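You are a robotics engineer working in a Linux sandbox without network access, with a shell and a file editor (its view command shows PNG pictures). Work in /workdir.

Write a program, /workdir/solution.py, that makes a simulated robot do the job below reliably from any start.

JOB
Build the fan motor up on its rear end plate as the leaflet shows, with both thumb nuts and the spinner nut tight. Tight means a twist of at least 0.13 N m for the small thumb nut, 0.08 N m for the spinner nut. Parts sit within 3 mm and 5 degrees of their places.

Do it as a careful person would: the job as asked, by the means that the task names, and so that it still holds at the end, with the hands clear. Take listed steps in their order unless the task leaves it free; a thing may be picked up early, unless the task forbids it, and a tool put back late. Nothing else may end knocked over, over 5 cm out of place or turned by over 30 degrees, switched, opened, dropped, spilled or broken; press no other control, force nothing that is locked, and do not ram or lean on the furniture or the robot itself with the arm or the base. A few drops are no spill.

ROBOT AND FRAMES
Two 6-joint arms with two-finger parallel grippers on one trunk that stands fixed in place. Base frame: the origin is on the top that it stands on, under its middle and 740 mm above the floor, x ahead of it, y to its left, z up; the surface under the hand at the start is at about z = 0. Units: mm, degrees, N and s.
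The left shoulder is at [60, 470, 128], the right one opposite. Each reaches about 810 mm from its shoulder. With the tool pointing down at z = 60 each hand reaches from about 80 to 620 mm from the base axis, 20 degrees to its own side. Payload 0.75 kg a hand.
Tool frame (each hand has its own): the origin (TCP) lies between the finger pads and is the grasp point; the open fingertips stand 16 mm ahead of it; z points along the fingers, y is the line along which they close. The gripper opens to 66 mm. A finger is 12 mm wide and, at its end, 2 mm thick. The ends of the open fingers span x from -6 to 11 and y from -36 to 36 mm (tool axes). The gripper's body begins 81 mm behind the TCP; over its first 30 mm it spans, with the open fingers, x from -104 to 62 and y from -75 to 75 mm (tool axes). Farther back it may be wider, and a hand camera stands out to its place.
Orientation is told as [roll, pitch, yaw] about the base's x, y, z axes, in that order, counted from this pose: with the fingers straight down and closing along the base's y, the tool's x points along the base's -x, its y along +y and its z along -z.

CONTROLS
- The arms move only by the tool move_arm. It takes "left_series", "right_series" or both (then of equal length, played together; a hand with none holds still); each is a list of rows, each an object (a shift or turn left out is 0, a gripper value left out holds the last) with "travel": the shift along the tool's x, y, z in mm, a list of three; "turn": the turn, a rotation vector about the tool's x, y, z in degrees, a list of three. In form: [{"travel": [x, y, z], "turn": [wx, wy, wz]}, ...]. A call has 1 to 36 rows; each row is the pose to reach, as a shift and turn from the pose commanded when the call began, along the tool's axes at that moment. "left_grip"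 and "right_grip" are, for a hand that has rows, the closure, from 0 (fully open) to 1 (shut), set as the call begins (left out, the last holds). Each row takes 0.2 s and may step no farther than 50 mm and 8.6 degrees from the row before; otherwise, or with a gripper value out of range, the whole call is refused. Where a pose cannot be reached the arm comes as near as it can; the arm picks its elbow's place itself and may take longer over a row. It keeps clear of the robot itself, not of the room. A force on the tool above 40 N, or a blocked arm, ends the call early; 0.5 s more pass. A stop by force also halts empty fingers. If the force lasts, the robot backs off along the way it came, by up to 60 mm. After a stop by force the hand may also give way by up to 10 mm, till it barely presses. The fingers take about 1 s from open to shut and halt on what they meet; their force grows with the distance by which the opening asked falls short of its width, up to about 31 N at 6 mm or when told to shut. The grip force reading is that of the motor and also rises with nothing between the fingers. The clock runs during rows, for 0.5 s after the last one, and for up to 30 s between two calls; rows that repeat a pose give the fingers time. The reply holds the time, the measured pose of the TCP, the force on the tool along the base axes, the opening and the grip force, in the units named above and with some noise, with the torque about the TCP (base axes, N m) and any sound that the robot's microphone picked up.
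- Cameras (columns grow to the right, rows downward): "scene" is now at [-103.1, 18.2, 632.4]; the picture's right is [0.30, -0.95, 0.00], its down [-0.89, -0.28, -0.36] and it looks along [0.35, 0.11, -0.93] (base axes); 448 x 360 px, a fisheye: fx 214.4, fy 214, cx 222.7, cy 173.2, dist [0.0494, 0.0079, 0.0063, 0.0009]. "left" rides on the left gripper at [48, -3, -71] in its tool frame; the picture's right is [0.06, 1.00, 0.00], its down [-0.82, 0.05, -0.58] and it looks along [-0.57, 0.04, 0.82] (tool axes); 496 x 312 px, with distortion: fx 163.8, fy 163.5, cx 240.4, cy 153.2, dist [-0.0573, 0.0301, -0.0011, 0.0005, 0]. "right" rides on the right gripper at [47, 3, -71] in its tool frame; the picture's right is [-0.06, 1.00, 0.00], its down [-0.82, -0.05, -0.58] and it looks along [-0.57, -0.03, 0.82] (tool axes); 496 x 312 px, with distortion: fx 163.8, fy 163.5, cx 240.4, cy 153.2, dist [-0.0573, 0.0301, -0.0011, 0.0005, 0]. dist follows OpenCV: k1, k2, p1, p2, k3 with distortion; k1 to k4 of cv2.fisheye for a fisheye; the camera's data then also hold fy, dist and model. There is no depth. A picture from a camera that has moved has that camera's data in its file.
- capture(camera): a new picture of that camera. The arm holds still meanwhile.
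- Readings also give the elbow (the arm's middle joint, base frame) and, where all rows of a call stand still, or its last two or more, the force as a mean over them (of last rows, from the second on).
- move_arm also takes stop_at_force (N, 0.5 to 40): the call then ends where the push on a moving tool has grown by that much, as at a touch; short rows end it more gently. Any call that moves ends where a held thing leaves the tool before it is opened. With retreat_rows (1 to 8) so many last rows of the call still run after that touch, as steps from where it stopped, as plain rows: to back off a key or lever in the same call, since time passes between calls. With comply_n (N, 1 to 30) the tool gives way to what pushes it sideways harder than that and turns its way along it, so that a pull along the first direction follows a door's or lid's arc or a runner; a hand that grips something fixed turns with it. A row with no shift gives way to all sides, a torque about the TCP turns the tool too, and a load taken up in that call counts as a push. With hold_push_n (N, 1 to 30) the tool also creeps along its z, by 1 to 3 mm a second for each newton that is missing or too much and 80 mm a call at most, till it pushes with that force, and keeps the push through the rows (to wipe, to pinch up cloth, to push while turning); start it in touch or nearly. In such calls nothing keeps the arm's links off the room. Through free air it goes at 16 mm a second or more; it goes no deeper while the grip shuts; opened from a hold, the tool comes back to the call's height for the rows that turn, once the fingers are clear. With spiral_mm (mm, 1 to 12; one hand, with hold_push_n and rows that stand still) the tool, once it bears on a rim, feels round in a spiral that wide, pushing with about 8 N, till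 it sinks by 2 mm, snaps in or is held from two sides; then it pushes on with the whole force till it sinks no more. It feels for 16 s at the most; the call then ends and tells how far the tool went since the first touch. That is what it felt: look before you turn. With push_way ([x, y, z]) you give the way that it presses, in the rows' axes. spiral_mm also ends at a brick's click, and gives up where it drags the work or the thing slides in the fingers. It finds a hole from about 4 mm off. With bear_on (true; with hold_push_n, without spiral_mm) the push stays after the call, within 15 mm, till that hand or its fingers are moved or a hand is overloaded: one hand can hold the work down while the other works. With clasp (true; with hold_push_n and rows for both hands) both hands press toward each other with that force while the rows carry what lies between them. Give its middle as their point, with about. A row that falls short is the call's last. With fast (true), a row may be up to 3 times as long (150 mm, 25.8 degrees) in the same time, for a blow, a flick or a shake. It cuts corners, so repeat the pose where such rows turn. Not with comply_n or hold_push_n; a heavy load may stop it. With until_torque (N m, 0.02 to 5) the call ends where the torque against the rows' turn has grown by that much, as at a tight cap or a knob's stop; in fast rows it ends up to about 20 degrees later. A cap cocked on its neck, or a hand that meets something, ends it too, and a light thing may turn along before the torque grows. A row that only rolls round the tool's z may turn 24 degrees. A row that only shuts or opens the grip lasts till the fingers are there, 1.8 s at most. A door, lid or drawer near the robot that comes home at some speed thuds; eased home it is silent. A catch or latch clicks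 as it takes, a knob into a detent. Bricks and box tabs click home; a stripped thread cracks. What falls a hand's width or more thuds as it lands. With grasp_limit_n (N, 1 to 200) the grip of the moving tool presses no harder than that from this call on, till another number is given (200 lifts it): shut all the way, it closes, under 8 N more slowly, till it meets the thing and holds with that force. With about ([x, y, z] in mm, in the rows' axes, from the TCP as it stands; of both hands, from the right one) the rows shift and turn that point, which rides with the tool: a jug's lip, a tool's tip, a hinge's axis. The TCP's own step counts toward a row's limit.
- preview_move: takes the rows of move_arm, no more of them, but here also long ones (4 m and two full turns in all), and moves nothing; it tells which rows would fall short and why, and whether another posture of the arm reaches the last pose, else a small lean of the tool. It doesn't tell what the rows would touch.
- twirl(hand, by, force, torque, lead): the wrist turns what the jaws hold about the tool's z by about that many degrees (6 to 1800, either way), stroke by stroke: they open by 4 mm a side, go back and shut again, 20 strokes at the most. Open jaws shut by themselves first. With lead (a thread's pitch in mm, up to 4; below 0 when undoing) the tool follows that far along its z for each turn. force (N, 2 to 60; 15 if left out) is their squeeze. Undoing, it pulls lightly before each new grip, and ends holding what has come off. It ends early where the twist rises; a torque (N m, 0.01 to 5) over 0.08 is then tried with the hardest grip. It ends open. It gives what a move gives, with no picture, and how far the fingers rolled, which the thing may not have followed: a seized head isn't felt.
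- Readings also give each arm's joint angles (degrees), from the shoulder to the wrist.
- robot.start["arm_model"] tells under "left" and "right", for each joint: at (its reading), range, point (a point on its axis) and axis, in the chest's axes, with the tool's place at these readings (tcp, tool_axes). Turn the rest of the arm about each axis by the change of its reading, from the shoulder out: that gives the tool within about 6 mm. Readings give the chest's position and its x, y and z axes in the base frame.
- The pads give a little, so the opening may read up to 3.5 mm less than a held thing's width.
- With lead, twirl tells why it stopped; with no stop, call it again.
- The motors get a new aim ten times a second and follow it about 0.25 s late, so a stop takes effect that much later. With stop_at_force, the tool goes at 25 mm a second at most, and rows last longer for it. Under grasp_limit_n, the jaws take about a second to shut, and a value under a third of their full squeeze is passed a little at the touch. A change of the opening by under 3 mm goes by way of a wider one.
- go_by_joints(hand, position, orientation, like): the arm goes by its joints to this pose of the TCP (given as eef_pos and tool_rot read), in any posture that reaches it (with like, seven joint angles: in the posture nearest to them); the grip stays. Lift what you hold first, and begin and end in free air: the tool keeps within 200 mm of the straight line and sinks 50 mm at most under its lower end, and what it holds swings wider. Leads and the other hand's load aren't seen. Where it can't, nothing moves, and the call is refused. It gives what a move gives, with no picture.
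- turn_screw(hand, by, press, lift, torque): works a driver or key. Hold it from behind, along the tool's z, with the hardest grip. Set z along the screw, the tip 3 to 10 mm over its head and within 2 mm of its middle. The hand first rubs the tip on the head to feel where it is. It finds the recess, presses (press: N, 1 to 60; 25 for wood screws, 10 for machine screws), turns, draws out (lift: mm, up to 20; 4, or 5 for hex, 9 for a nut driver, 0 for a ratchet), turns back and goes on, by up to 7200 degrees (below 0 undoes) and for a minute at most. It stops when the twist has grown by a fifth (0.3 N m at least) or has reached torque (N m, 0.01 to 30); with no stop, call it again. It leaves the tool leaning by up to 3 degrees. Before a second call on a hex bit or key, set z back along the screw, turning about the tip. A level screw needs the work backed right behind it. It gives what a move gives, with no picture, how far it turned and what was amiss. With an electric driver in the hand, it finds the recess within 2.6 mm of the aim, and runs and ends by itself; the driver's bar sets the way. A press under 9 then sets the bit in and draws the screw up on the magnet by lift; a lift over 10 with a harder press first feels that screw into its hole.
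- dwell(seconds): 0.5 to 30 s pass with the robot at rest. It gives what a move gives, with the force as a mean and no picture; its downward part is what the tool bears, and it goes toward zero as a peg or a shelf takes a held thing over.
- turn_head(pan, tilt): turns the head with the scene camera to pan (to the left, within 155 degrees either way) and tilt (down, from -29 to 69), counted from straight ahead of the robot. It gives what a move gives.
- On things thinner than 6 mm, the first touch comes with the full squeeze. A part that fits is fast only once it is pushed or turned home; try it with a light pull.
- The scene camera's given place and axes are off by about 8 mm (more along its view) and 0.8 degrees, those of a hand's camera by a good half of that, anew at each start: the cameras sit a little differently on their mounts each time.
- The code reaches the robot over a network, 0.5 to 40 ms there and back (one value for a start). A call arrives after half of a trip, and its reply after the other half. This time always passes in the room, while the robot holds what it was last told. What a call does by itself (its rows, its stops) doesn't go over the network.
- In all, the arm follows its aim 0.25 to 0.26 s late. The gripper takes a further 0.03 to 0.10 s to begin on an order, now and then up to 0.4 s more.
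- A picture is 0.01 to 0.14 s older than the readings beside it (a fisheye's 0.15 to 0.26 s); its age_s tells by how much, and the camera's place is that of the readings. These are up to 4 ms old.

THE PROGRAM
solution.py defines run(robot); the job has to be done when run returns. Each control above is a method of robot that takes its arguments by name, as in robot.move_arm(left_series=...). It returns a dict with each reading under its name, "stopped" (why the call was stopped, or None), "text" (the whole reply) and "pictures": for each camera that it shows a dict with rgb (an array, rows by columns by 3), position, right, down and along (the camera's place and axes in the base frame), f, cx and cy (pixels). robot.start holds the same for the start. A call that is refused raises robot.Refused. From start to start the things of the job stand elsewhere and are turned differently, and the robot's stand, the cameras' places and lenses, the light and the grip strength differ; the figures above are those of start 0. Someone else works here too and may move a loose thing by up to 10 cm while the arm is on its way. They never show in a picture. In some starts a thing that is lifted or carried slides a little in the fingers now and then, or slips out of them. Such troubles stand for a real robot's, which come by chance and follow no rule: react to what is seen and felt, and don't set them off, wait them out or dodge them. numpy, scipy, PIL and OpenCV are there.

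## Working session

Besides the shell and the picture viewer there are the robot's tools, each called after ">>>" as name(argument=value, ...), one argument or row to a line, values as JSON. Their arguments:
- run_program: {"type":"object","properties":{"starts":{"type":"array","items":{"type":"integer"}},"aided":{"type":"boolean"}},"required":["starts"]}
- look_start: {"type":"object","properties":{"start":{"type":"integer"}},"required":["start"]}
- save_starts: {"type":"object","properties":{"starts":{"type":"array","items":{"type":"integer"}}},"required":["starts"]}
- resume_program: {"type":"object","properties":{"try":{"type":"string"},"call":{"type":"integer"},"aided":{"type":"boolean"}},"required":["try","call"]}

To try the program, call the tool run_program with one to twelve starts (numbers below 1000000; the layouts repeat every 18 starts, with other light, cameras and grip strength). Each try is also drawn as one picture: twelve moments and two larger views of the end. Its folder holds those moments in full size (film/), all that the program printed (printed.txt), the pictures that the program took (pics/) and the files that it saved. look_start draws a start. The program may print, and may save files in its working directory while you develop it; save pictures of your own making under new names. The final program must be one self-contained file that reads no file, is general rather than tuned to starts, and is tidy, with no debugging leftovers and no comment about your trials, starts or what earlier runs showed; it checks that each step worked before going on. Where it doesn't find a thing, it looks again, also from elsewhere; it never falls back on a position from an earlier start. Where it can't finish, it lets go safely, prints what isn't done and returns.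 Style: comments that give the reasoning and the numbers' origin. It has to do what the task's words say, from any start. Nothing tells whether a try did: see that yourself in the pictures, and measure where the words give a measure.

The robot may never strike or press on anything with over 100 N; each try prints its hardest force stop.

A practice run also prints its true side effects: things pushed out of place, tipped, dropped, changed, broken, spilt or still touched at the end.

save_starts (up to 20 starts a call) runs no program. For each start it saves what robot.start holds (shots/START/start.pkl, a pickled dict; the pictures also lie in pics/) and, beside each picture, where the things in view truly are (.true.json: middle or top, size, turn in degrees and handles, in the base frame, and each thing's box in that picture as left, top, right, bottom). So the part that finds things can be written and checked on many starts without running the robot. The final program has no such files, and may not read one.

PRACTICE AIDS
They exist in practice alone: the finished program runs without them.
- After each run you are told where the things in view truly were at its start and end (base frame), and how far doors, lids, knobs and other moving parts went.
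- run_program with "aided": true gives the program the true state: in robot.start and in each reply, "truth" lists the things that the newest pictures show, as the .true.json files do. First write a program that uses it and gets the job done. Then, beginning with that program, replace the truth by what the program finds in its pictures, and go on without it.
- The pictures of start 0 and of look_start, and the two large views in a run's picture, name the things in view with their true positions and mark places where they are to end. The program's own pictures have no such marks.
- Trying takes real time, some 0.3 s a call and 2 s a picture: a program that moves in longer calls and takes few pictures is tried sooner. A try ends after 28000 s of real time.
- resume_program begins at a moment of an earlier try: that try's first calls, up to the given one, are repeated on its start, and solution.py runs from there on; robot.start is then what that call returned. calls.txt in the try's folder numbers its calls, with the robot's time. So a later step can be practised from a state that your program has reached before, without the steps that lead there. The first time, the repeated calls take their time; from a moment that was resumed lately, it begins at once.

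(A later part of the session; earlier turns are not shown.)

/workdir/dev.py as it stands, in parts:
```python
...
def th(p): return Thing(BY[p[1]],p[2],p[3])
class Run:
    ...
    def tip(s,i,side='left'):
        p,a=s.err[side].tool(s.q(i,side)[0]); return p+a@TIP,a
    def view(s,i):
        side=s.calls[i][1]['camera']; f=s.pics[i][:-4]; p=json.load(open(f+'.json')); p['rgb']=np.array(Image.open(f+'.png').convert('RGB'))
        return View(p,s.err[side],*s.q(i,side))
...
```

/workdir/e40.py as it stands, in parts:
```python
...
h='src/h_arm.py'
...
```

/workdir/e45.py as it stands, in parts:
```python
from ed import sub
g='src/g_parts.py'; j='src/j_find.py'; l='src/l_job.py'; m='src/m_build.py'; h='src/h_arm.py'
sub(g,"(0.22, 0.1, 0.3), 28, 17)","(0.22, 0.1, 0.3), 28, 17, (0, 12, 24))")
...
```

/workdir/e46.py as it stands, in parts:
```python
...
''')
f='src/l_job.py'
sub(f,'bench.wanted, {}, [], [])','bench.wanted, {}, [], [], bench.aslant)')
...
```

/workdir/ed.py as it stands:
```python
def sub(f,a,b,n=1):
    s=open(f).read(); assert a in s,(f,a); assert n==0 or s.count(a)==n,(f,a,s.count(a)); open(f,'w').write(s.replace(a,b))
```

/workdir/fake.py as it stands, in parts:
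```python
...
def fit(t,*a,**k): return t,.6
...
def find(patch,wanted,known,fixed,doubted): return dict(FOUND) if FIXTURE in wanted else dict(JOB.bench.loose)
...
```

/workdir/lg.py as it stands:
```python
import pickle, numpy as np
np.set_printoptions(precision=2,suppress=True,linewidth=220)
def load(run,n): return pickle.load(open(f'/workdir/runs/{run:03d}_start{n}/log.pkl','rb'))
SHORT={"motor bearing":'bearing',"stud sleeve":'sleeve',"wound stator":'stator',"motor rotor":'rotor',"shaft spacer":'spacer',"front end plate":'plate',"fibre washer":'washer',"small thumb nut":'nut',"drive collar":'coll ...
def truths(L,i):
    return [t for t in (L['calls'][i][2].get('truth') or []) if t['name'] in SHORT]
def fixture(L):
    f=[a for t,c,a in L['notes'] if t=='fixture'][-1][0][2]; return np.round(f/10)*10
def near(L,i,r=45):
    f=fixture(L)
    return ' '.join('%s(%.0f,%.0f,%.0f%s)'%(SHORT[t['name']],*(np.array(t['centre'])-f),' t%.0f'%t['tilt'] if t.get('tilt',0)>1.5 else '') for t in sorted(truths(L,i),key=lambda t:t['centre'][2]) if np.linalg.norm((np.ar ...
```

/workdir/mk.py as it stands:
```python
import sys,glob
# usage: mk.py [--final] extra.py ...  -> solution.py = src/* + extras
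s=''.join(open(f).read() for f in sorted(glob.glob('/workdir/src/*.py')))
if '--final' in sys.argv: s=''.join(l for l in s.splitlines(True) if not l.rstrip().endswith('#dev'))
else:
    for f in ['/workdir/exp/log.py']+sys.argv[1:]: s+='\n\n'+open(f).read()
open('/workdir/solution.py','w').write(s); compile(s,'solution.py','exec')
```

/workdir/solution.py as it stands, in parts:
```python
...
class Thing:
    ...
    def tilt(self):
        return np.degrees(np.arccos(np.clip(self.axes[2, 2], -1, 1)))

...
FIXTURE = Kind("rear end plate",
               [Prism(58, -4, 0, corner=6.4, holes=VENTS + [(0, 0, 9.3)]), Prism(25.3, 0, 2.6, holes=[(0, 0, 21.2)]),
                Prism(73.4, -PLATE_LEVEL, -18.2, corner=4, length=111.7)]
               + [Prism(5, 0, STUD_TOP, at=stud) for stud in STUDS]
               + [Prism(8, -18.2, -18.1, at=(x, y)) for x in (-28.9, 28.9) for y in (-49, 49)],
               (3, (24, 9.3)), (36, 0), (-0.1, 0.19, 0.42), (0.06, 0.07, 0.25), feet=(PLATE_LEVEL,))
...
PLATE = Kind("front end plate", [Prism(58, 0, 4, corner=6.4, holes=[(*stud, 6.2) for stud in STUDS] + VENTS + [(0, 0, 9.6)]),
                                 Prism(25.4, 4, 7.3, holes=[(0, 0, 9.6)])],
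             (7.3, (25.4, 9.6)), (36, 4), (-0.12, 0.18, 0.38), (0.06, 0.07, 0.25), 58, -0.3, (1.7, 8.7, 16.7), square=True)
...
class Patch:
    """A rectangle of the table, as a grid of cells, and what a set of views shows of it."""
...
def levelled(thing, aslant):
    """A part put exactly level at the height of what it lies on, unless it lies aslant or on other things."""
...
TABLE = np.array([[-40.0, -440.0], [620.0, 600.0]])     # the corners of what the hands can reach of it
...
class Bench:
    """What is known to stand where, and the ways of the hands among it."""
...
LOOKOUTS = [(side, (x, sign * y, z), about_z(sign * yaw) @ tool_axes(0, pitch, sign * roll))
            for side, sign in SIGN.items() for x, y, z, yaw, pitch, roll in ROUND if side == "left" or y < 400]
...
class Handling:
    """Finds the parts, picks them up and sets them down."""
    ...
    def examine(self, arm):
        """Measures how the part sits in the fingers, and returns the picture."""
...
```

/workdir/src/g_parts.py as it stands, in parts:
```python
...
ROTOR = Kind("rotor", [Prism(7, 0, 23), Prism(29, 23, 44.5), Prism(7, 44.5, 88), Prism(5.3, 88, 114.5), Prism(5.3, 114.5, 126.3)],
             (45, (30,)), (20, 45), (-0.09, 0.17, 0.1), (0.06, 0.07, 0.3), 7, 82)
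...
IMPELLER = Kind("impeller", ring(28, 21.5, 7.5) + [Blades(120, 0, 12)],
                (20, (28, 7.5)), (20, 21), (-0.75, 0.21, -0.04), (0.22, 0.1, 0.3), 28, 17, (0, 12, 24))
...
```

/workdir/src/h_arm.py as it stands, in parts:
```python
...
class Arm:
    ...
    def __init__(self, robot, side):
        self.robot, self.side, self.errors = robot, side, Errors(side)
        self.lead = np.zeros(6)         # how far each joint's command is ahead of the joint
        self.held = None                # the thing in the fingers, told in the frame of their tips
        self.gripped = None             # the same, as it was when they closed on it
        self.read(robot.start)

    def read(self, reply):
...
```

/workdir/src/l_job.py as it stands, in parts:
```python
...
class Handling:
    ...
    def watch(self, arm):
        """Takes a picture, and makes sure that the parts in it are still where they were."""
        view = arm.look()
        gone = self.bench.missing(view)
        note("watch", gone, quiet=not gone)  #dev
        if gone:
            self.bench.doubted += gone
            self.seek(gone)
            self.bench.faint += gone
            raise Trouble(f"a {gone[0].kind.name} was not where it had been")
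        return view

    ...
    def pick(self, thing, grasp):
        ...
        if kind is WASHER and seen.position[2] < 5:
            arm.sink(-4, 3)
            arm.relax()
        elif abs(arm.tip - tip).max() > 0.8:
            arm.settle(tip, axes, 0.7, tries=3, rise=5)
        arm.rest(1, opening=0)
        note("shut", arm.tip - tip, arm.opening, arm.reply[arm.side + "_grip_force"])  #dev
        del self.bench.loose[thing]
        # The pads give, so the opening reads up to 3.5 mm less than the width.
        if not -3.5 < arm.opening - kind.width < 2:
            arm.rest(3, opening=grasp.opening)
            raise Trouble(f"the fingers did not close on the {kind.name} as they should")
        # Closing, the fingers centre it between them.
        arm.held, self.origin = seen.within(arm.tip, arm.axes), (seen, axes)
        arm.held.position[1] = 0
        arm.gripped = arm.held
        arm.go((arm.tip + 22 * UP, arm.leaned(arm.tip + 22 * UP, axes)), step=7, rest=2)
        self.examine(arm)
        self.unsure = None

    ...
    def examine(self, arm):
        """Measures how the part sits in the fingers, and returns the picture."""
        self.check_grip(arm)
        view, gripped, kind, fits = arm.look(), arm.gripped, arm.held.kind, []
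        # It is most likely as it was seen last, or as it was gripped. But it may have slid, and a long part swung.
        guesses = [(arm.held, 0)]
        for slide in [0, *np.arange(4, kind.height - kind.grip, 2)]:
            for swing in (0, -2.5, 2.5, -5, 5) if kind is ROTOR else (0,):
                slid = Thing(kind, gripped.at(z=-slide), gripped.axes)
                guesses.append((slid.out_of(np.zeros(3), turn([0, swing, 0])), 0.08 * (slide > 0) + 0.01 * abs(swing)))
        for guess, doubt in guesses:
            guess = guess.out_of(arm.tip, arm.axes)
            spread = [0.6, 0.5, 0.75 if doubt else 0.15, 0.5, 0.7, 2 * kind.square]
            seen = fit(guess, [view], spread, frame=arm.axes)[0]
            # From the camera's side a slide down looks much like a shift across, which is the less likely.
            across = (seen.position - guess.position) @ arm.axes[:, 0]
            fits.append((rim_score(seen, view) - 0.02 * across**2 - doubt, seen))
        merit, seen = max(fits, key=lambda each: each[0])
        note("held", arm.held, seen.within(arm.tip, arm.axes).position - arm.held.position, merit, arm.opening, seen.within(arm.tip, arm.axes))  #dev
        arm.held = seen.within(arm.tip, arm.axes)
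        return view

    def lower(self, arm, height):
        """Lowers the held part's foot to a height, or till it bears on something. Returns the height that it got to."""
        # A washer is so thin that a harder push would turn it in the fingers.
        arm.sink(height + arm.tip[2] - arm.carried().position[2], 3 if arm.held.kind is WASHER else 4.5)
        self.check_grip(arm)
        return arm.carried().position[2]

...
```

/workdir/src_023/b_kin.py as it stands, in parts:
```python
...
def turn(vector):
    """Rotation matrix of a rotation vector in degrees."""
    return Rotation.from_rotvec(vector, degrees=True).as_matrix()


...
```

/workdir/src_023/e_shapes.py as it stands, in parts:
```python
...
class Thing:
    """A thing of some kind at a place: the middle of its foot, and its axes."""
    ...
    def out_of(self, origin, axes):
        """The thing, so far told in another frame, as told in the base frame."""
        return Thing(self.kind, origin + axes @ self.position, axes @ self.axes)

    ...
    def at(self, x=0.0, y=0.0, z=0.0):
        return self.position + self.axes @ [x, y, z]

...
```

```bash
cd /workdir; cat > e47.py <<'EOF'
from ed import sub
f='src/l_job.py'
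sub(f,'''        # It is most likely as it was seen last, or as it was gripped. But it may have slid, and a long part swung.
        guesses = [(arm.held, 0)]
        for slide in [0, *np.arange(4, kind.height - kind.grip, 2)]:
            for swing in (0, -2.5, 2.5, -5, 5) if kind is ROTOR else (0,):
                slid = Thing(kind, gripped.at(z=-slide), gripped.axes)
                guesses.append((slid.out_of(np.zeros(3), turn([0, swing, 0])), 0.08 * (slide > 0) + 0.01 * abs(swing)))
        for guess, doubt in guesses:
            guess = guess.out_of(arm.tip, arm.axes)
            spread = [0.6, 0.5, 0.75 if doubt else 0.15, 0.5, 0.7, 2 * kind.square]
''','''        # It is most likely as it was seen last, or as it was gripped. But it may have slid down.
        guesses, moves = [(arm.held, 0, 0)], [(0, 0)]
        if kind is ROTOR:
            # Its top is so near the camera that 2 mm are beyond the reach of a fit. A bump may have swung it.
            moves += [(-1.7, 0), (1.7, 0)] + [(0, swing) for swing in (-5, -2.5, 2.5, 5) if arm.bumped]
        for slide in [0, *np.arange(4, kind.height - kind.grip, 2)]:
            for aside, swing in moves:
                guess = Thing(kind, gripped.at(z=-slide) + [aside, 0, 0], gripped.axes).out_of(np.zeros(3), turn([0, swing, 0]))
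                guesses.append((guess, slide, 0.08 * (slide > 0) + 0.01 * abs(aside + swing)))
        for guess, slide, doubt in guesses:
            guess = guess.out_of(arm.tip, arm.axes)
            spread = [0.6, 0.5, 0.75 if slide else 0.15, 0.5, 0.7, 2 * kind.square]
''')
sub(f,'        arm.gripped = arm.held\n','        arm.gripped, arm.bumped = arm.held, False\n')
sub(f,'''        # A washer is so thin that a harder push would turn it in the fingers.
''','''        arm.bumped = True
        # A washer is so thin that a harder push would turn it in the fingers.
''')
sub(f,'f"a {gone[0].kind.name} was not','f"the {gone[0].kind.name} was not')
sub(f,'''        # The pads give, so the opening reads up to 3.5 mm less than the width.
        if not -3.5 < arm.opening - kind.width < 2:
''','''        # The pads give, so the opening reads up to 3.5 mm less than the width. A hub that stands aslant reads wider.
        if not -3.5 < arm.opening - kind.width < (4 if kind is IMPELLER else 2):
''')
f='src/h_arm.py'
sub(f,'''        self.gripped = None             # the same, as it was when they closed on it
''','''        self.gripped = None             # the same, as it was when they closed on it
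        self.bumped = False             # whether it has been lowered onto something since
''')
EOF
PYTHONPATH=/workdir python e47.py; python mk.py --final; sed -n 70,100p fake.py; (time timeout 280 python fake.py 9 2>&1 | tail -8 | cut -c1-300) & (timeout 280 python fake.py 4 2>&1 | tail -8 | cut -c1-300); wait
```

```text
    def __init__(s,v,e): s.points=PTS
    def add_landmarks(s,t): pass
def find(patch,wanted,known,fixed,doubted): return dict(FOUND) if FIXTURE in wanted else dict(JOB.bench.loose)
_nc=Bench.note_clutter
Bench.note_clutter=lambda s,p:_nc(s,Patch(V,*TABLE)) if not len(s.clutter) else None
_pick=Handling.pick
def pick(s,t,g): TARGET[:]=t.kind,t; _pick(s,t,g); TARGET[1]=None
Handling.pick=pick
_att=Assembly.attempt
def att(s,step):
    STEP[0]=step; R.turned=0
    if not any(t.kind is step.kind for t in s.bench.loose): print('hidden',step.kind.name); s.bench.loose[Thing(step.kind,(*s.bench.spots(Thing(step.kind,(200,200,0)),'left')[0],0))]=.6
    _att(s,step)
Assembly.attempt=att
_init=Assembly.__init__
def init(s,r):
    global JOB
    _init(s,r); JOB=s
Assembly.__init__=init
R=Fake(); t0=time.time(); run(R); print(n,'time %.0f calls %d cpu %.0f'%(R.t,len(LOG['calls']),time.time()-t0),'near:',R.worst,'odd:',R.odd)
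  File "/workdir/src/m_build.py", line 296, in build
    self.first_survey()
    ~~~~~~~~~~~~~~~~~^^
  File "/workdir/src/l_job.py", line 73, in first_survey
    found = find(Patch(views, *TABLE), [FIXTURE] + bench.wanted, {}, [], [], bench.aslant)
TypeError: find() takes 5 positional arguments but 6 were given

9 time 108 calls 84 cpu 1 near: {} odd: {}
  File "/workdir/src/m_build.py", line 296, in build
    self.first_survey()
    ~~~~~~~~~~~~~~~~~^^
  File "/workdir/src/l_job.py", line 73, in first_survey
    found = find(Patch(views, *TABLE), [FIXTURE] + bench.wanted, {}, [], [], bench.aslant)
TypeError: find() takes 5 positional arguments but 6 were given

4 time 109 calls 84 cpu 1 near: {} odd: {}
real	0m1.716s
user	0m1.086s
sys	0m0.066s
```

```bash
cd /workdir; sed -i 's/def find(patch,wanted,known,fixed,doubted):/def find(patch,wanted,known,fixed,doubted,aslant):/' fake.py; cat > t65.py <<'EOF'
from dev import *
def note(*a,**k): pass
R=Run(33,117); V=[R.view(i) for i in sorted(R.pics)[:len(LOOKOUTS)]]
for asl in ({PLATE},{PLATE,IMPELLER}):
    f=find(Patch(V,*TABLE),[FIXTURE]+Bench().wanted,{},[],[],asl)
    print(len(f),[(t.kind.name,levelled(t,asl).position.round(1),round(m,2)) for t,m in f.items() if t.kind in (IMPELLER,PLATE,ROTOR)])
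class A: pass
for t,c,a in R.notes:
    if t=='held':
        arm=A(); arm.opening=7; arm.tip,arm.axes=R.tip(c); arm.look=lambda:R.view(c); arm.bumped=False
        if c==105: g=h=th(a[0])
        arm.gripped=g; arm.held=h; J=Handling.__new__(Handling); t0=time.time(); J.examine(arm); h=arm.held
        print(c,h.position,h.out_of(arm.tip,arm.axes).tilt(),time.time()-t0)
EOF
(timeout 280 python fake.py 9 2>&1 | tail -5 | cut -c1-300; timeout 280 python fake.py 4 2>&1 | tail -5 | cut -c1-300) & python t65.py; wait; python -m pyflakes solution.py 2>&1 | head; grep -c "#dev" solution.py; awk 'length>130' solution.py | wc -l
```

```text
18 [('impeller', array([393.8, -43.2,   0. ]), np.float64(0.74)), ('rotor', array([249.9,  88.2,   0. ]), np.float64(0.58)), ('front end plate', array([444.9, 265.9,  20.8]), np.float64(0.75))]
18 [('impeller', array([393.6, -43.6,   0. ]), np.float64(0.79)), ('rotor', array([249.9,  88.2,   0. ]), np.float64(0.58)), ('front end plate', array([444.9, 265.9,  20.8]), np.float64(0.75))]
The thumb nut could not be proved tight.
The thumb nut could not be proved tight.
9 time 1732 calls 1342 cpu 52 near: {('thumb nut', 'tug', 'left'): -0.8, ('spinner nut', 'tug', 'left'): -0.6, ('spinner nut', 'press', 'left'): -2.9} odd: {}
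The thumb nut could not be proved tight.
The thumb nut could not be proved tight.
4 time 1623 calls 1263 cpu 34 near: {('thumb nut', 'tug', 'left'): -0.8, ('spinner nut', 'tug', 'left'): -0.6, ('spinner nut', 'press', 'left'): -2.9} odd: {}
python3.13: No module named pyflakes
0
0
Traceback (most recent call last):
  File "/workdir/t65.py", line 12, in <module>
    arm.gripped=g; arm.held=h; J=Handling.__new__(Handling); t0=time.time(); J.examine(arm); h=arm.held
                                                                             ~~~~~~~~~^^^^^
  File "/workdir/src/l_job.py", line 247, in examine
    note("held", arm.held, seen.within(arm.tip, arm.axes).position - arm.held.position, merit, arm.opening, seen.within(arm.tip, arm.axes))  #dev
    ^^^^
NameError: name 'note' is not defined. Did you mean: 'None'?
```

```bash
cd /workdir; sed -i 's/^def note(\*a,\*\*k): pass/import dev; dev.note=lambda *a,**k:None/; s/^for asl in .*/for asl in ():/' t65.py; python t65.py; rm -rf src_bak_2220; cp -r src src_bak_2220; python mk.py --final; grep -n "note(" solution.py | head -3
```

```text
105 [ 0.97  0.02 80.69] 0.24022191878224444 0.9671239852905273
107 [ 0.97  0.18 80.63] 2.586584279281345 0.6086418628692627
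```

>>> run_program(
  starts=[118,119,120,121,122,123,124,125,126,127],
  aided=false,
)

```text
start 118: the program ran to its end; ended at 1491 s after 1038 calls; force stops 1, the hardest at 46 N; side effects: none; picture: runs/034_start118/film.png
truly, at the start (base frame, mm): motor bearing middle [272.0, 215.0, 21.0], turned -90.0 degrees; motor bearing middle [271.0, 269.0, 21.0], turned -90.0 degrees; stud sleeve middle [389.0, 40.0, 8.0], turned -24.0 degrees; stud sleeve middle [288.0, 350.0, 8.0], turned 26.0 degrees; stud sleeve middle [439.0, 97.0, 8.0], turned -8.0 degrees; stud sleeve middle [261.0, 17.0, 8.0], turned 79.0 degrees; wound stator middle [62.0, 206.0, 18.0], turned 86.0 degrees; motor rotor middle [183.0, 80.0, 64.0], turned 33.0 degrees; shaft spacer middle [445.0, 62.0, 7.0], turned -43.0 degrees; front end plate middle [359.0, 293.0, 22.0], turned 78.0 degrees; fibre washer middle [381.0, 343.0, 18.0], turned -72.0 degrees; fibre washer middle [347.0, 333.0, 18.0], turned -73.0 degrees; drive collar middle [387.0, 128.0, 5.0], turned 84.0 degrees; fan impeller middle [395.0, -72.0, 11.0], turned -84.0 degrees; small thumb nut middle [218.0, -64.0, 7.0], turned 164.0 degrees; small thumb nut middle [292.0, -244.0, 7.0], turned -12.0 degrees
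truly, at the end (base frame, mm): stud sleeve middle [333.0, 57.0, 38.0], turned -24.0 degrees; stud sleeve middle [287.0, 103.0, 74.0], turned -79.0 degrees; stud sleeve middle [287.0, 103.0, 38.0], turned 22.0 degrees; stud sleeve middle [333.0, 57.0, 74.0], turned 108.0 degrees; wound stator middle [310.0, 80.0, 56.0], turned 90.0 degrees; motor rotor middle [177.0, 245.0, 20.0], turned 154.0 degrees; shaft spacer middle [179.0, 234.0, 18.0], turned 157.0 degrees; front end plate middle [175.0, 257.0, 24.0], turned 21.0 degrees; fibre washer middle [381.0, 343.0, 18.0], turned -72.0 degrees; fibre washer middle [347.0, 333.0, 18.0], turned -73.0 degrees; drive collar middle [387.0, 128.0, 5.0], turned 84.0 degrees; fan impeller middle [395.0, -72.0, 11.0], turned -84.0 degrees; small thumb nut middle [218.0, -64.0, 7.0], turned 164.0 degrees; small thumb nut middle [292.0, -244.0, 7.0], turned -12.0 degrees; spinner nut middle [146.0, -97.0, 12.0], turned 180.0 degrees; wide wedge middle [261.0, -334.0, 26.0], turned -90.0 degrees
Trying again, as the sleeve was not where it had been.
Trying again, as stopped in row 26 (left hand): the held thing left the tool; the commanded pose is now the measured one.
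Trying again, as the front end plate has slipped out of the fingers.
Trying again, as stopped in row 5 (left hand): the held thing left the tool; the commanded pose is now the measured one.
Trying again, as the front end plate has slipped out of the fingers.
Trying again, as stopped in row 5 (left hand): the held thing left the tool; the commanded pose is now the measured one.
Trying again, as stopped in row 17 (left hand): the force on the tool passed its limit at 46 N (the readings are from after the stop); the commanded pose is now the measured one.
Trying again, as the front end plate has slipped out of the fingers.
Stopped, as no front end plate is to be seen standing on the table. Not done: front end plate, washer, washer, thumb nut, thumb nut, blue collar, impeller, spinner nut

start 119: the program ran to its end; ended at 2015 s after 1350 calls; force stops 0; side effects: none; picture: runs/034_start119/film.png
truly, at the start (base frame, mm): motor bearing middle [175.0, 168.0, 21.0], turned -89.0 degrees; motor bearing middle [173.0, 222.0, 21.0], turned -89.0 degrees; stud sleeve middle [192.0, 82.0, 8.0], turned 128.0 degrees; wound stator middle [259.0, 196.0, 18.0], turned -81.0 degrees; motor rotor middle [139.0, -147.0, 64.0], turned -52.0 degrees; shaft spacer middle [324.0, 54.0, 7.0], turned 91.0 degrees; front end plate middle [376.0, 306.0, 5.0], turned -2.0 degrees; fibre washer middle [342.0, 220.0, 18.0], turned -90.0 degrees; drive collar middle [245.0, 97.0, 5.0], turned 93.0 degrees; fan impeller middle [345.0, -94.0, 11.0], turned -81.0 degrees; small thumb nut middle [188.0, -35.0, 7.0], turned -117.0 degrees; spinner nut middle [249.0, -200.0, 12.0], turned 152.0 degrees; stator leaflet middle [509.0, -540.0, 133.0], turned -90.0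 degrees; wide wedge middle [211.0, -384.0, 26.0], turned -90.0 degrees; wide wedge block middle [265.0, -365.0, 9.0], turned -90.0 degrees; wide wedge middle [211.0, -346.0, 26.0], turned -90.0 degrees
truly, at the end (base frame, mm): stud sleeve middle [283.0, 7.0, 38.0], turned -30.0 degrees; stud sleeve middle [283.0, 7.0, 74.0], turned 162.0 degrees; wound stator middle [260.0, 30.0, 56.0], turned -90.0 degrees; front end plate middle [260.0, 30.0, 86.0], turned 90.0 degrees; fibre washer middle [283.0, 7.0, 88.0], turned -140.0 degrees; fan impeller middle [260.0, 31.0, 130.0], turned -11.0 degrees; spinner nut middle [260.0, 31.0, 153.0], turned 1.0 degrees; wide wedge middle [247.0, -384.0, 26.0], turned -90.0 degrees; wide wedge middle [283.0, -384.0, 26.0], turned -90.0 degrees; wide wedge middle [247.0, -346.0, 26.0], turned -90.0 degrees; wide wedge middle [319.0, -384.0, 26.0], turned -90.0 degrees; wide wedge middle [283.0, -346.0, 26.0], turned -90.0 degrees; wide wedge middle [319.0, -346.0, 26.0], turned -90.0 degrees; wide wedge block middle [265.0, -365.0, 9.0], turned -90.0 degrees; stator leaflet middle [509.0, -540.0, 133.0], turned -90.0 degrees; bearing rest middle [174.0, 195.0, 9.0], turned -89.0 degrees
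Trying again, as the sleeve was not where it had been.

start 120: the program ran to its end; ended at 1792 s after 1218 calls; force stops 0; side effects: none; picture: runs/034_start120/film.png
truly, at the start (base frame, mm): stud sleeve middle [209.0, 440.0, 8.0], turned 118.0 degrees; stud sleeve middle [354.0, 116.0, 8.0], turned 58.0 degrees; wound stator middle [105.0, 328.0, 18.0], turned -76.0 degrees; motor rotor middle [40.0, -122.0, 64.0], turned -164.0 degrees; shaft spacer middle [169.0, 288.0, 7.0], turned 116.0 degrees; front end plate middle [282.0, 309.0, 5.0], turned -166.0 degrees; fibre washer middle [384.0, 278.0, 18.0], turned -80.0 degrees; fibre washer middle [348.0, 272.0, 18.0], turned -80.0 degrees; fan impeller middle [250.0, -165.0, 11.0], turned 109.0 degrees; small thumb nut middle [300.0, -37.0, 7.0], turned 95.0 degrees; spinner nut middle [239.0, 171.0, 12.0], turned -17.0 degrees; stator leaflet middle [509.0, -490.0, 133.0], turned -90.0 degrees; parts rest middle [375.0, 226.0, 9.0], turned -80.0 degrees; wide wedge middle [211.0, -334.0, 26.0], turned -90.0 degrees; wide wedge block middle [265.0, -315.0, 9.0], turned -90.0 degrees; wide wedge middle [211.0, -296.0, 26.0], turned -90.0 degrees
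truly, at the end (base frame, mm): stud sleeve middle [283.0, 57.0, 74.0], turned 172.0 degrees; stud sleeve middle [283.0, 57.0, 38.0], turned 102.0 degrees; wound stator middle [260.0, 80.0, 56.0], turned -90.0 degrees; front end plate middle [260.0, 80.0, 86.0], turned 90.0 degrees; fan impeller middle [260.0, 81.0, 130.0], turned -116.0 degrees; small thumb nut middle [237.0, 103.0, 96.0], turned 112.0 degrees; spinner nut middle [260.0, 80.0, 153.0], turned 89.0 degrees; wide wedge middle [247.0, -334.0, 26.0], turned -90.0 degrees; wide wedge middle [283.0, -334.0, 26.0], turned -90.0 degrees; wide wedge middle [319.0, -334.0, 26.0], turned -90.0 degrees; wide wedge middle [247.0, -296.0, 26.0], turned -90.0 degrees; wide wedge middle [283.0, -296.0, 26.0], turned -90.0 degrees; wide wedge middle [211.0, -296.0, 26.0], turned -90.0 degrees; wide wedge block middle [265.0, -315.0, 9.0], turned -90.0 degrees; wide wedge middle [319.0, -296.0, 26.0], turned -90.0 degrees; stator leaflet middle [509.0, -490.0, 133.0], turned -90.0 degrees

start 121: the program ran to its end; ended at 2797 s after 2168 calls; force stops 0; side effects: none; picture: runs/034_start121/film.png
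truly, at the start (base frame, mm): motor bearing middle [276.0, 199.0, 21.0], turned -67.0 degrees; motor bearing middle [255.0, 249.0, 21.0], turned -67.0 degrees; stud sleeve middle [211.0, 6.0, 8.0], turned -15.0 degrees; stud sleeve middle [168.0, -87.0, 8.0], turned 135.0 degrees; stud sleeve middle [377.0, 52.0, 8.0], turned 34.0 degrees; wound stator middle [108.0, 101.0, 18.0], turned -44.0 degrees; motor rotor middle [151.0, -335.0, 64.0], turned -1.0 degrees; front end plate middle [361.0, 333.0, 5.0], turned 178.0 degrees; fibre washer middle [381.0, 222.0, 18.0], turned -94.0 degrees; fibre washer middle [345.0, 224.0, 18.0], turned -94.0 degrees; drive collar middle [329.0, -24.0, 5.0], turned -171.0 degrees; fan impeller middle [335.0, -125.0, 11.0], turned -84.0 degrees; small thumb nut middle [137.0, 34.0, 7.0], turned 173.0 degrees; small thumb nut middle [229.0, -168.0, 7.0], turned -162.0 degrees; spinner nut middle [346.0, -277.0, 12.0], turned 178.0 degrees; bearing rest middle [266.0, 224.0, 9.0], turned -67.0 degrees
truly, at the end (base frame, mm): motor bearing middle [260.0, 30.0, 83.0], turned -39.0 degrees; stud sleeve middle [283.0, 7.0, 38.0], turned -89.0 degrees; stud sleeve middle [283.0, 7.0, 74.0], turned 164.0 degrees; wound stator middle [260.0, 30.0, 56.0], turned -90.0 degrees; motor rotor middle [260.0, 30.0, 85.0], turned 0.0 degrees; shaft spacer middle [260.0, 30.0, 73.0], turned -69.0 degrees; front end plate middle [260.0, 29.0, 99.0], turned -13.0 degrees; fibre washer middle [381.0, 223.0, 18.0], turned -93.0 degrees; fibre washer middle [346.0, 225.0, 18.0], turned -93.0 degrees; drive collar middle [329.0, -24.0, 5.0], turned -171.0 degrees; fan impeller middle [335.0, -125.0, 11.0], turned -84.0 degrees; small thumb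 nut middle [137.0, 34.0, 7.0], turned 173.0 degrees; small thumb nut middle [229.0, -168.0, 7.0], turned -162.0 degrees; spinner nut middle [346.0, -277.0, 12.0], turned 178.0 degrees; wide wedge middle [283.0, -384.0, 26.0], turned -90.0 degrees; wide wedge middle [247.0, -346.0, 26.0], turned -90.0 degrees
Trying again, as stopped in row 24 (left hand): the held thing left the tool; the commanded pose is now the measured one.
Trying again, as the front end plate has slipped out of the fingers.
Trying again, as the front end plate would not go into its place.
Trying again, as the front end plate would not go into its place.
Trying again, as the front end plate would not go into its place.
Trying again, as the front end plate would not go into its place.
Trying again, as the front end plate would not go into its place.
Trying again, as stopped in row 5 (left hand): the held thing left the tool; the commanded pose is now the measured one.
Trying again, as the front end plate has slipped out of the fingers.
Stopped, as no front end plate is to be seen standing on the table. Not done: front end plate, washer, washer, thumb nut, thumb nut, blue collar, impeller, spinner nut

start 122: the program ran to its end; ended at 1940 s after 1301 calls; force stops 0; side effects: none; picture: runs/034_start122/film.png
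truly, at the start (base frame, mm): stud sleeve middle [433.0, 300.0, 8.0], turned -93.0 degrees; wound stator middle [283.0, 322.0, 18.0], turned -153.0 degrees; motor rotor middle [210.0, 69.0, 64.0], turned -62.0 degrees; front end plate middle [342.0, 150.0, 9.0], turned -65.0 degrees; fibre washer middle [363.0, 105.0, 18.0], turned -64.0 degrees; fibre washer middle [331.0, 89.0, 18.0], turned -64.0 degrees; drive collar middle [263.0, 139.0, 5.0], turned -147.0 degrees; fan impeller middle [336.0, -139.0, 11.0], turned -87.0 degrees; small thumb nut middle [280.0, -42.0, 7.0], turned -4.0 degrees; spinner nut middle [194.0, -3.0, 12.0], turned 96.0 degrees; stator leaflet middle [509.0, -540.0, 133.0], turned -90.0 degrees; wide wedge middle [211.0, -384.0, 26.0], turned -90.0 degrees; wide wedge block middle [265.0, -365.0, 9.0], turned -90.0 degrees; wide wedge middle [211.0, -346.0, 26.0], turned -90.0 degrees; bearing rest middle [183.0, 159.0, 9.0], turned -84.0 degrees; parts rest middle [370.0, 52.0, 9.0], turned -64.0 degrees
truly, at the end (base frame, mm): stud sleeve middle [283.0, 7.0, 38.0], turned -147.0 degrees; stud sleeve middle [283.0, 7.0, 74.0], turned 37.0 degrees; wound stator middle [260.0, 30.0, 56.0], turned -90.0 degrees; motor rotor middle [260.0, 30.0, 85.0], turned 33.0 degrees; shaft spacer middle [260.0, 30.0, 73.0], turned -54.0 degrees; front end plate middle [260.0, 30.0, 86.0], turned -90.0 degrees; fibre washer middle [283.0, 8.0, 88.0], turned -137.0 degrees; fan impeller middle [260.0, 31.0, 130.0], turned -36.0 degrees; small thumb nut middle [237.0, 53.0, 96.0], turned -81.0 degrees; small thumb nut middle [283.0, 7.0, 96.0], turned -178.0 degrees; spinner nut middle [260.0, 30.0, 153.0], turned -120.0 degrees; wide wedge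 middle [247.0, -384.0, 26.0], turned -90.0 degrees; wide wedge middle [283.0, -384.0, 26.0], turned -90.0 degrees; wide wedge middle [247.0, -346.0, 26.0], turned -90.0 degrees; wide wedge middle [319.0, -384.0, 26.0], turned -90.0 degrees; wide wedge middle [283.0, -346.0, 26.0], turned -90.0 degrees

start 123: the program ran to its end; ended at 2194 s after 1438 calls; force stops 0; side effects: none; picture: runs/034_start123/film.png
truly, at the start (base frame, mm): motor bearing middle [194.0, 124.0, 21.0], turned -87.0 degrees; motor bearing middle [191.0, 177.0, 21.0], turned -87.0 degrees; stud sleeve middle [193.0, 37.0, 8.0], turned -69.0 degrees; stud sleeve middle [353.0, 246.0, 8.0], turned -166.0 degrees; stud sleeve middle [391.0, 33.0, 8.0], turned -72.0 degrees; wound stator middle [121.0, 179.0, 18.0], turned 84.0 degrees; motor rotor middle [111.0, 38.0, 64.0], turned -171.0 degrees; shaft spacer middle [203.0, -35.0, 7.0], turned -49.0 degrees; front end plate middle [262.0, 187.0, 5.0], turned 161.0 degrees; fibre washer middle [389.0, 187.0, 18.0], turned -98.0 degrees; fibre washer middle [353.0, 192.0, 18.0], turned -98.0 degrees; drive collar middle [298.0, -37.0, 5.0], turned 179.0 degrees; fan impeller middle [337.0, -142.0, 11.0], turned 90.0 degrees; small thumb nut middle [325.0, -247.0, 7.0], turned -49.0 degrees; small thumb nut middle [243.0, -206.0, 7.0], turned 28.0 degrees; spinner nut middle [164.0, -239.0, 12.0], turned -82.0 degrees
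truly, at the end (base frame, mm): stud sleeve middle [283.0, 7.0, 38.0], turned 5.0 degrees; stud sleeve middle [283.0, 8.0, 74.0], turned -122.0 degrees; wound stator middle [260.0, 30.0, 56.0], turned 90.0 degrees; motor rotor middle [260.0, 30.0, 85.0], turned -102.0 degrees; front end plate middle [260.0, 30.0, 86.0], turned 90.0 degrees; fibre washer middle [283.0, 8.0, 88.0], turned -140.0 degrees; fan impeller middle [260.0, 31.0, 130.0], turned 161.0 degrees; small thumb nut middle [283.0, 7.0, 96.0], turned 128.0 degrees; spinner nut middle [260.0, 30.0, 153.0], turned 45.0 degrees; wide wedge middle [283.0, -384.0, 26.0], turned -90.0 degrees; wide wedge middle [319.0, -384.0, 26.0], turned -90.0 degrees; wide wedge middle [247.0, -346.0, 26.0], turned -90.0 degrees; wide wedge middle [283.0, -346.0, 26.0], turned -90.0 degrees; wide wedge middle [319.0, -346.0, 26.0], turned -90.0 degrees; wide wedge block middle [265.0, -365.0, 9.0], turned -90.0 degrees; stator leaflet middle [509.0, -540.0, 133.0], turned -90.0 degrees
Trying again, as the sleeve was not where it had been.

start 124: the program ran to its end; ended at 1957 s after 1273 calls; force stops 0; side effects: none; picture: runs/034_start124/film.png
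truly, at the start (base frame, mm): motor bearing middle [224.0, 163.0, 21.0], turned -64.0 degrees; motor bearing middle [200.0, 212.0, 21.0], turned -64.0 degrees; stud sleeve middle [204.0, 98.0, 8.0], turned 54.0 degrees; stud sleeve middle [191.0, -31.0, 8.0], turned -2.0 degrees; stud sleeve middle [313.0, 112.0, 8.0], turned 3.0 degrees; stud sleeve middle [397.0, 101.0, 8.0], turned 60.0 degrees; wound stator middle [169.0, 32.0, 18.0], turned 50.0 degrees; motor rotor middle [133.0, 238.0, 64.0], turned 51.0 degrees; shaft spacer middle [215.0, 292.0, 7.0], turned -19.0 degrees; front end plate middle [338.0, 308.0, 15.0], turned 132.0 degrees; fibre washer middle [350.0, 277.0, 20.0], turned -78.0 degrees; fibre washer middle [315.0, 269.0, 18.0], turned -77.0 degrees; drive collar middle [431.0, -47.0, 5.0], turned -31.0 degrees; fan impeller middle [372.0, -166.0, 11.0], turned -119.0 degrees; small thumb nut middle [238.0, -37.0, 7.0], turned 140.0 degrees; spinner nut middle [386.0, 46.0, 12.0], turned 105.0 degrees
truly, at the end (base frame, mm): stud sleeve middle [283.0, 7.0, 38.0], turned -156.0 degrees; stud sleeve middle [283.0, 7.0, 74.0], turned 33.0 degrees; wound stator middle [260.0, 30.0, 56.0], turned 90.0 degrees; motor rotor middle [260.0, 30.0, 85.0], turned -16.0 degrees; shaft spacer middle [260.0, 30.0, 73.0], turned 40.0 degrees; front end plate middle [260.0, 30.0, 86.0], turned 90.0 degrees; fibre washer middle [283.0, 7.0, 88.0], turned -141.0 degrees; fan impeller middle [260.0, 30.0, 130.0], turned -60.0 degrees; small thumb nut middle [283.0, 7.0, 96.0], turned 30.0 degrees; spinner nut middle [260.0, 30.0, 153.0], turned 145.0 degrees; wide wedge middle [247.0, -384.0, 26.0], turned -90.0 degrees; wide wedge middle [283.0, -384.0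, 26.0], turned -90.0 degrees; wide wedge middle [247.0, -346.0, 26.0], turned -90.0 degrees; wide wedge middle [211.0, -346.0, 26.0], turned -90.0 degrees; wide wedge middle [319.0, -384.0, 26.0], turned -90.0 degrees; wide wedge middle [283.0, -346.0, 26.0], turned -90.0 degrees

start 125: the program ran to its end; ended at 1840 s after 1267 calls; force stops 0; side effects: none; picture: runs/034_start125/film.png
truly, at the start (base frame, mm): motor bearing middle [225.0, 133.0, 21.0], turned -69.0 degrees; motor bearing middle [205.0, 183.0, 21.0], turned -69.0 degrees; stud sleeve middle [148.0, 172.0, 8.0], turned -28.0 degrees; stud sleeve middle [440.0, 87.0, 8.0], turned 171.0 degrees; stud sleeve middle [291.0, 9.0, 8.0], turned 9.0 degrees; stud sleeve middle [256.0, 295.0, 8.0], turned -125.0 degrees; wound stator middle [178.0, 327.0, 18.0], turned -128.0 degrees; motor rotor middle [297.0, 215.0, 64.0], turned -175.0 degrees; shaft spacer middle [254.0, 363.0, 7.0], turned 112.0 degrees; front end plate middle [394.0, 294.0, 24.0], turned 21.0 degrees; drive collar middle [145.0, 107.0, 5.0], turned -7.0 degrees; fan impeller middle [389.0, -126.0, 11.0], turned -78.0 degrees; small thumb nut middle [255.0, 9.0, 7.0], turned 172.0 degrees; spinner nut middle [140.0, -111.0, 12.0], turned 105.0 degrees; parts rest middle [385.0, 248.0, 9.0], turned -95.0 degrees; stator leaflet middle [559.0, -490.0, 133.0], turned -90.0 degrees
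truly, at the end (base frame, mm): stud sleeve middle [333.0, 57.0, 74.0], turned 3.0 degrees; stud sleeve middle [333.0, 57.0, 38.0], turned 55.0 degrees; wound stator middle [310.0, 80.0, 56.0], turned -90.0 degrees; shaft spacer middle [310.0, 81.0, 73.0], turned -178.0 degrees; front end plate middle [310.0, 80.0, 86.0], turned 90.0 degrees; fibre washer middle [333.0, 57.0, 88.0], turned -141.0 degrees; fan impeller middle [310.0, 80.0, 130.0], turned 65.0 degrees; small thumb nut middle [333.0, 57.0, 96.0], turned -171.0 degrees; spinner nut middle [310.0, 80.0, 153.0], turned -84.0 degrees; wide wedge middle [261.0, -334.0, 26.0], turned -90.0 degrees; wide wedge middle [297.0, -334.0, 26.0], turned -90.0 degrees; wide wedge middle [261.0, -296.0, 26.0], turned -90.0 degrees; wide wedge middle [297.0, -296.0, 26.0], turned -90.0 degrees; wide wedge middle [333.0, -296.0, 26.0], turned -90.0 degrees; wide wedge block middle [315.0, -315.0, 9.0], turned -90.0 degrees; narrow wedge middle [297.0, -646.0, 26.0], turned -90.0 degrees

start 126: the program ran to its end; ended at 2024 s after 1332 calls; force stops 0; side effects: none; picture: runs/034_start126/film.png
truly, at the start (base frame, mm): motor bearing middle [121.0, 87.0, 21.0], turned -92.0 degrees; motor bearing middle [123.0, 141.0, 21.0], turned -92.0 degrees; stud sleeve middle [184.0, 20.0, 8.0], turned 19.0 degrees; stud sleeve middle [172.0, 82.0, 8.0], turned 125.0 degrees; stud sleeve middle [267.0, 443.0, 8.0], turned -149.0 degrees; wound stator middle [425.0, 357.0, 18.0], turned 90.0 degrees; motor rotor middle [343.0, -190.0, 64.0], turned 70.0 degrees; shaft spacer middle [216.0, 44.0, 7.0], turned -60.0 degrees; front end plate middle [374.0, 105.0, 9.0], turned -38.0 degrees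; fibre washer middle [365.0, 280.0, 18.0], turned -69.0 degrees; fibre washer middle [331.0, 267.0, 18.0], turned -69.0 degrees; drive collar middle [437.0, 11.0, 5.0], turned 72.0 degrees; fan impeller middle [413.0, -85.0, 11.0], turned -91.0 degrees; small thumb nut middle [241.0, 223.0, 7.0], turned -146.0 degrees; small thumb nut middle [366.0, 22.0, 7.0], turned -139.0 degrees; spinner nut middle [197.0, -98.0, 12.0], turned -109.0 degrees
truly, at the end (base frame, mm): stud sleeve middle [287.0, 103.0, 38.0], turned 33.0 degrees; stud sleeve middle [333.0, 57.0, 38.0], turned 139.0 degrees; stud sleeve middle [333.0, 57.0, 74.0], turned 40.0 degrees; wound stator middle [310.0, 80.0, 56.0], turned 90.0 degrees; motor rotor middle [310.0, 80.0, 85.0], turned 79.0 degrees; shaft spacer middle [310.0, 80.0, 73.0], turned 47.0 degrees; front end plate middle [310.0, 80.0, 86.0], turned 90.0 degrees; fan impeller middle [310.0, 81.0, 130.0], turned 0.0 degrees; small thumb nut middle [333.0, 57.0, 96.0], turned -143.0 degrees; spinner nut middle [310.0, 80.0, 153.0], turned 36.0 degrees; wide wedge middle [261.0, -334.0, 26.0], turned -90.0 degrees; wide wedge middle [297.0, -334.0, 26.0], turned -90.0 degrees; wide wedge middle [333.0, -334.0, 26.0], turned -90.0 degrees; wide wedge middle [261.0, -296.0, 26.0], turned -90.0 degrees; wide wedge middle [297.0, -296.0, 26.0], turned -90.0 degrees; wide wedge middle [369.0, -334.0, 26.0], turned -90.0 degrees
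Trying again, as the red spacer was not where it had been.

start 127: the program ran to its end; ended at 1982 s after 1346 calls; force stops 0; side effects: none; picture: runs/034_start127/film.png
truly, at the start (base frame, mm): motor bearing middle [256.0, 190.0, 21.0], turned -78.0 degrees; motor bearing middle [246.0, 243.0, 21.0], turned -78.0 degrees; stud sleeve middle [293.0, -113.0, 8.0], turned 32.0 degrees; stud sleeve middle [171.0, -12.0, 8.0], turned 135.0 degrees; stud sleeve middle [403.0, 63.0, 8.0], turned -2.0 degrees; wound stator middle [233.0, 408.0, 18.0], turned 82.0 degrees; motor rotor middle [172.0, 173.0, 64.0], turned -126.0 degrees; shaft spacer middle [460.0, 46.0, 7.0], turned 66.0 degrees; front end plate middle [244.0, 116.0, 9.0], turned -172.0 degrees; fibre washer middle [449.0, 275.0, 18.0], turned -118.0 degrees; fibre washer middle [418.0, 292.0, 18.0], turned -118.0 degrees; drive collar middle [182.0, -146.0, 5.0], turned 83.0 degrees; fan impeller middle [392.0, -91.0, 11.0], turned 106.0 degrees; small thumb nut middle [236.0, 23.0, 7.0], turned 53.0 degrees; small thumb nut middle [218.0, -117.0, 7.0], turned -163.0 degrees; spinner nut middle [113.0, -5.0, 12.0], turned -34.0 degrees
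truly, at the end (base frame, mm): stud sleeve middle [333.0, 58.0, 74.0], turned -179.0 degrees; stud sleeve middle [333.0, 57.0, 38.0], turned -16.0 degrees; wound stator middle [310.0, 80.0, 56.0], turned 90.0 degrees; shaft spacer middle [310.0, 81.0, 73.0], turned -79.0 degrees; front end plate middle [310.0, 80.0, 86.0], turned 90.0 degrees; fibre washer middle [333.0, 57.0, 88.0], turned -137.0 degrees; fan impeller middle [310.0, 81.0, 130.0], turned 174.0 degrees; small thumb nut middle [333.0, 57.0, 96.0], turned 122.0 degrees; small thumb nut middle [287.0, 103.0, 96.0], turned -127.0 degrees; spinner nut middle [310.0, 80.0, 153.0], turned 88.0 degrees; wide wedge middle [261.0, -334.0, 26.0], turned -90.0 degrees; wide wedge middle [297.0, -334.0, 26.0], turned -90.0 degrees; wide wedge middle [333.0, -334.0, 26.0], turned -90.0 degrees; wide wedge middle [261.0, -296.0, 26.0], turned -90.0 degrees; wide wedge middle [297.0, -296.0, 26.0], turned -90.0 degrees; wide wedge middle [333.0, -296.0, 26.0], turned -90.0 degrees
Trying again, as the blue collar was not where it had been.
```

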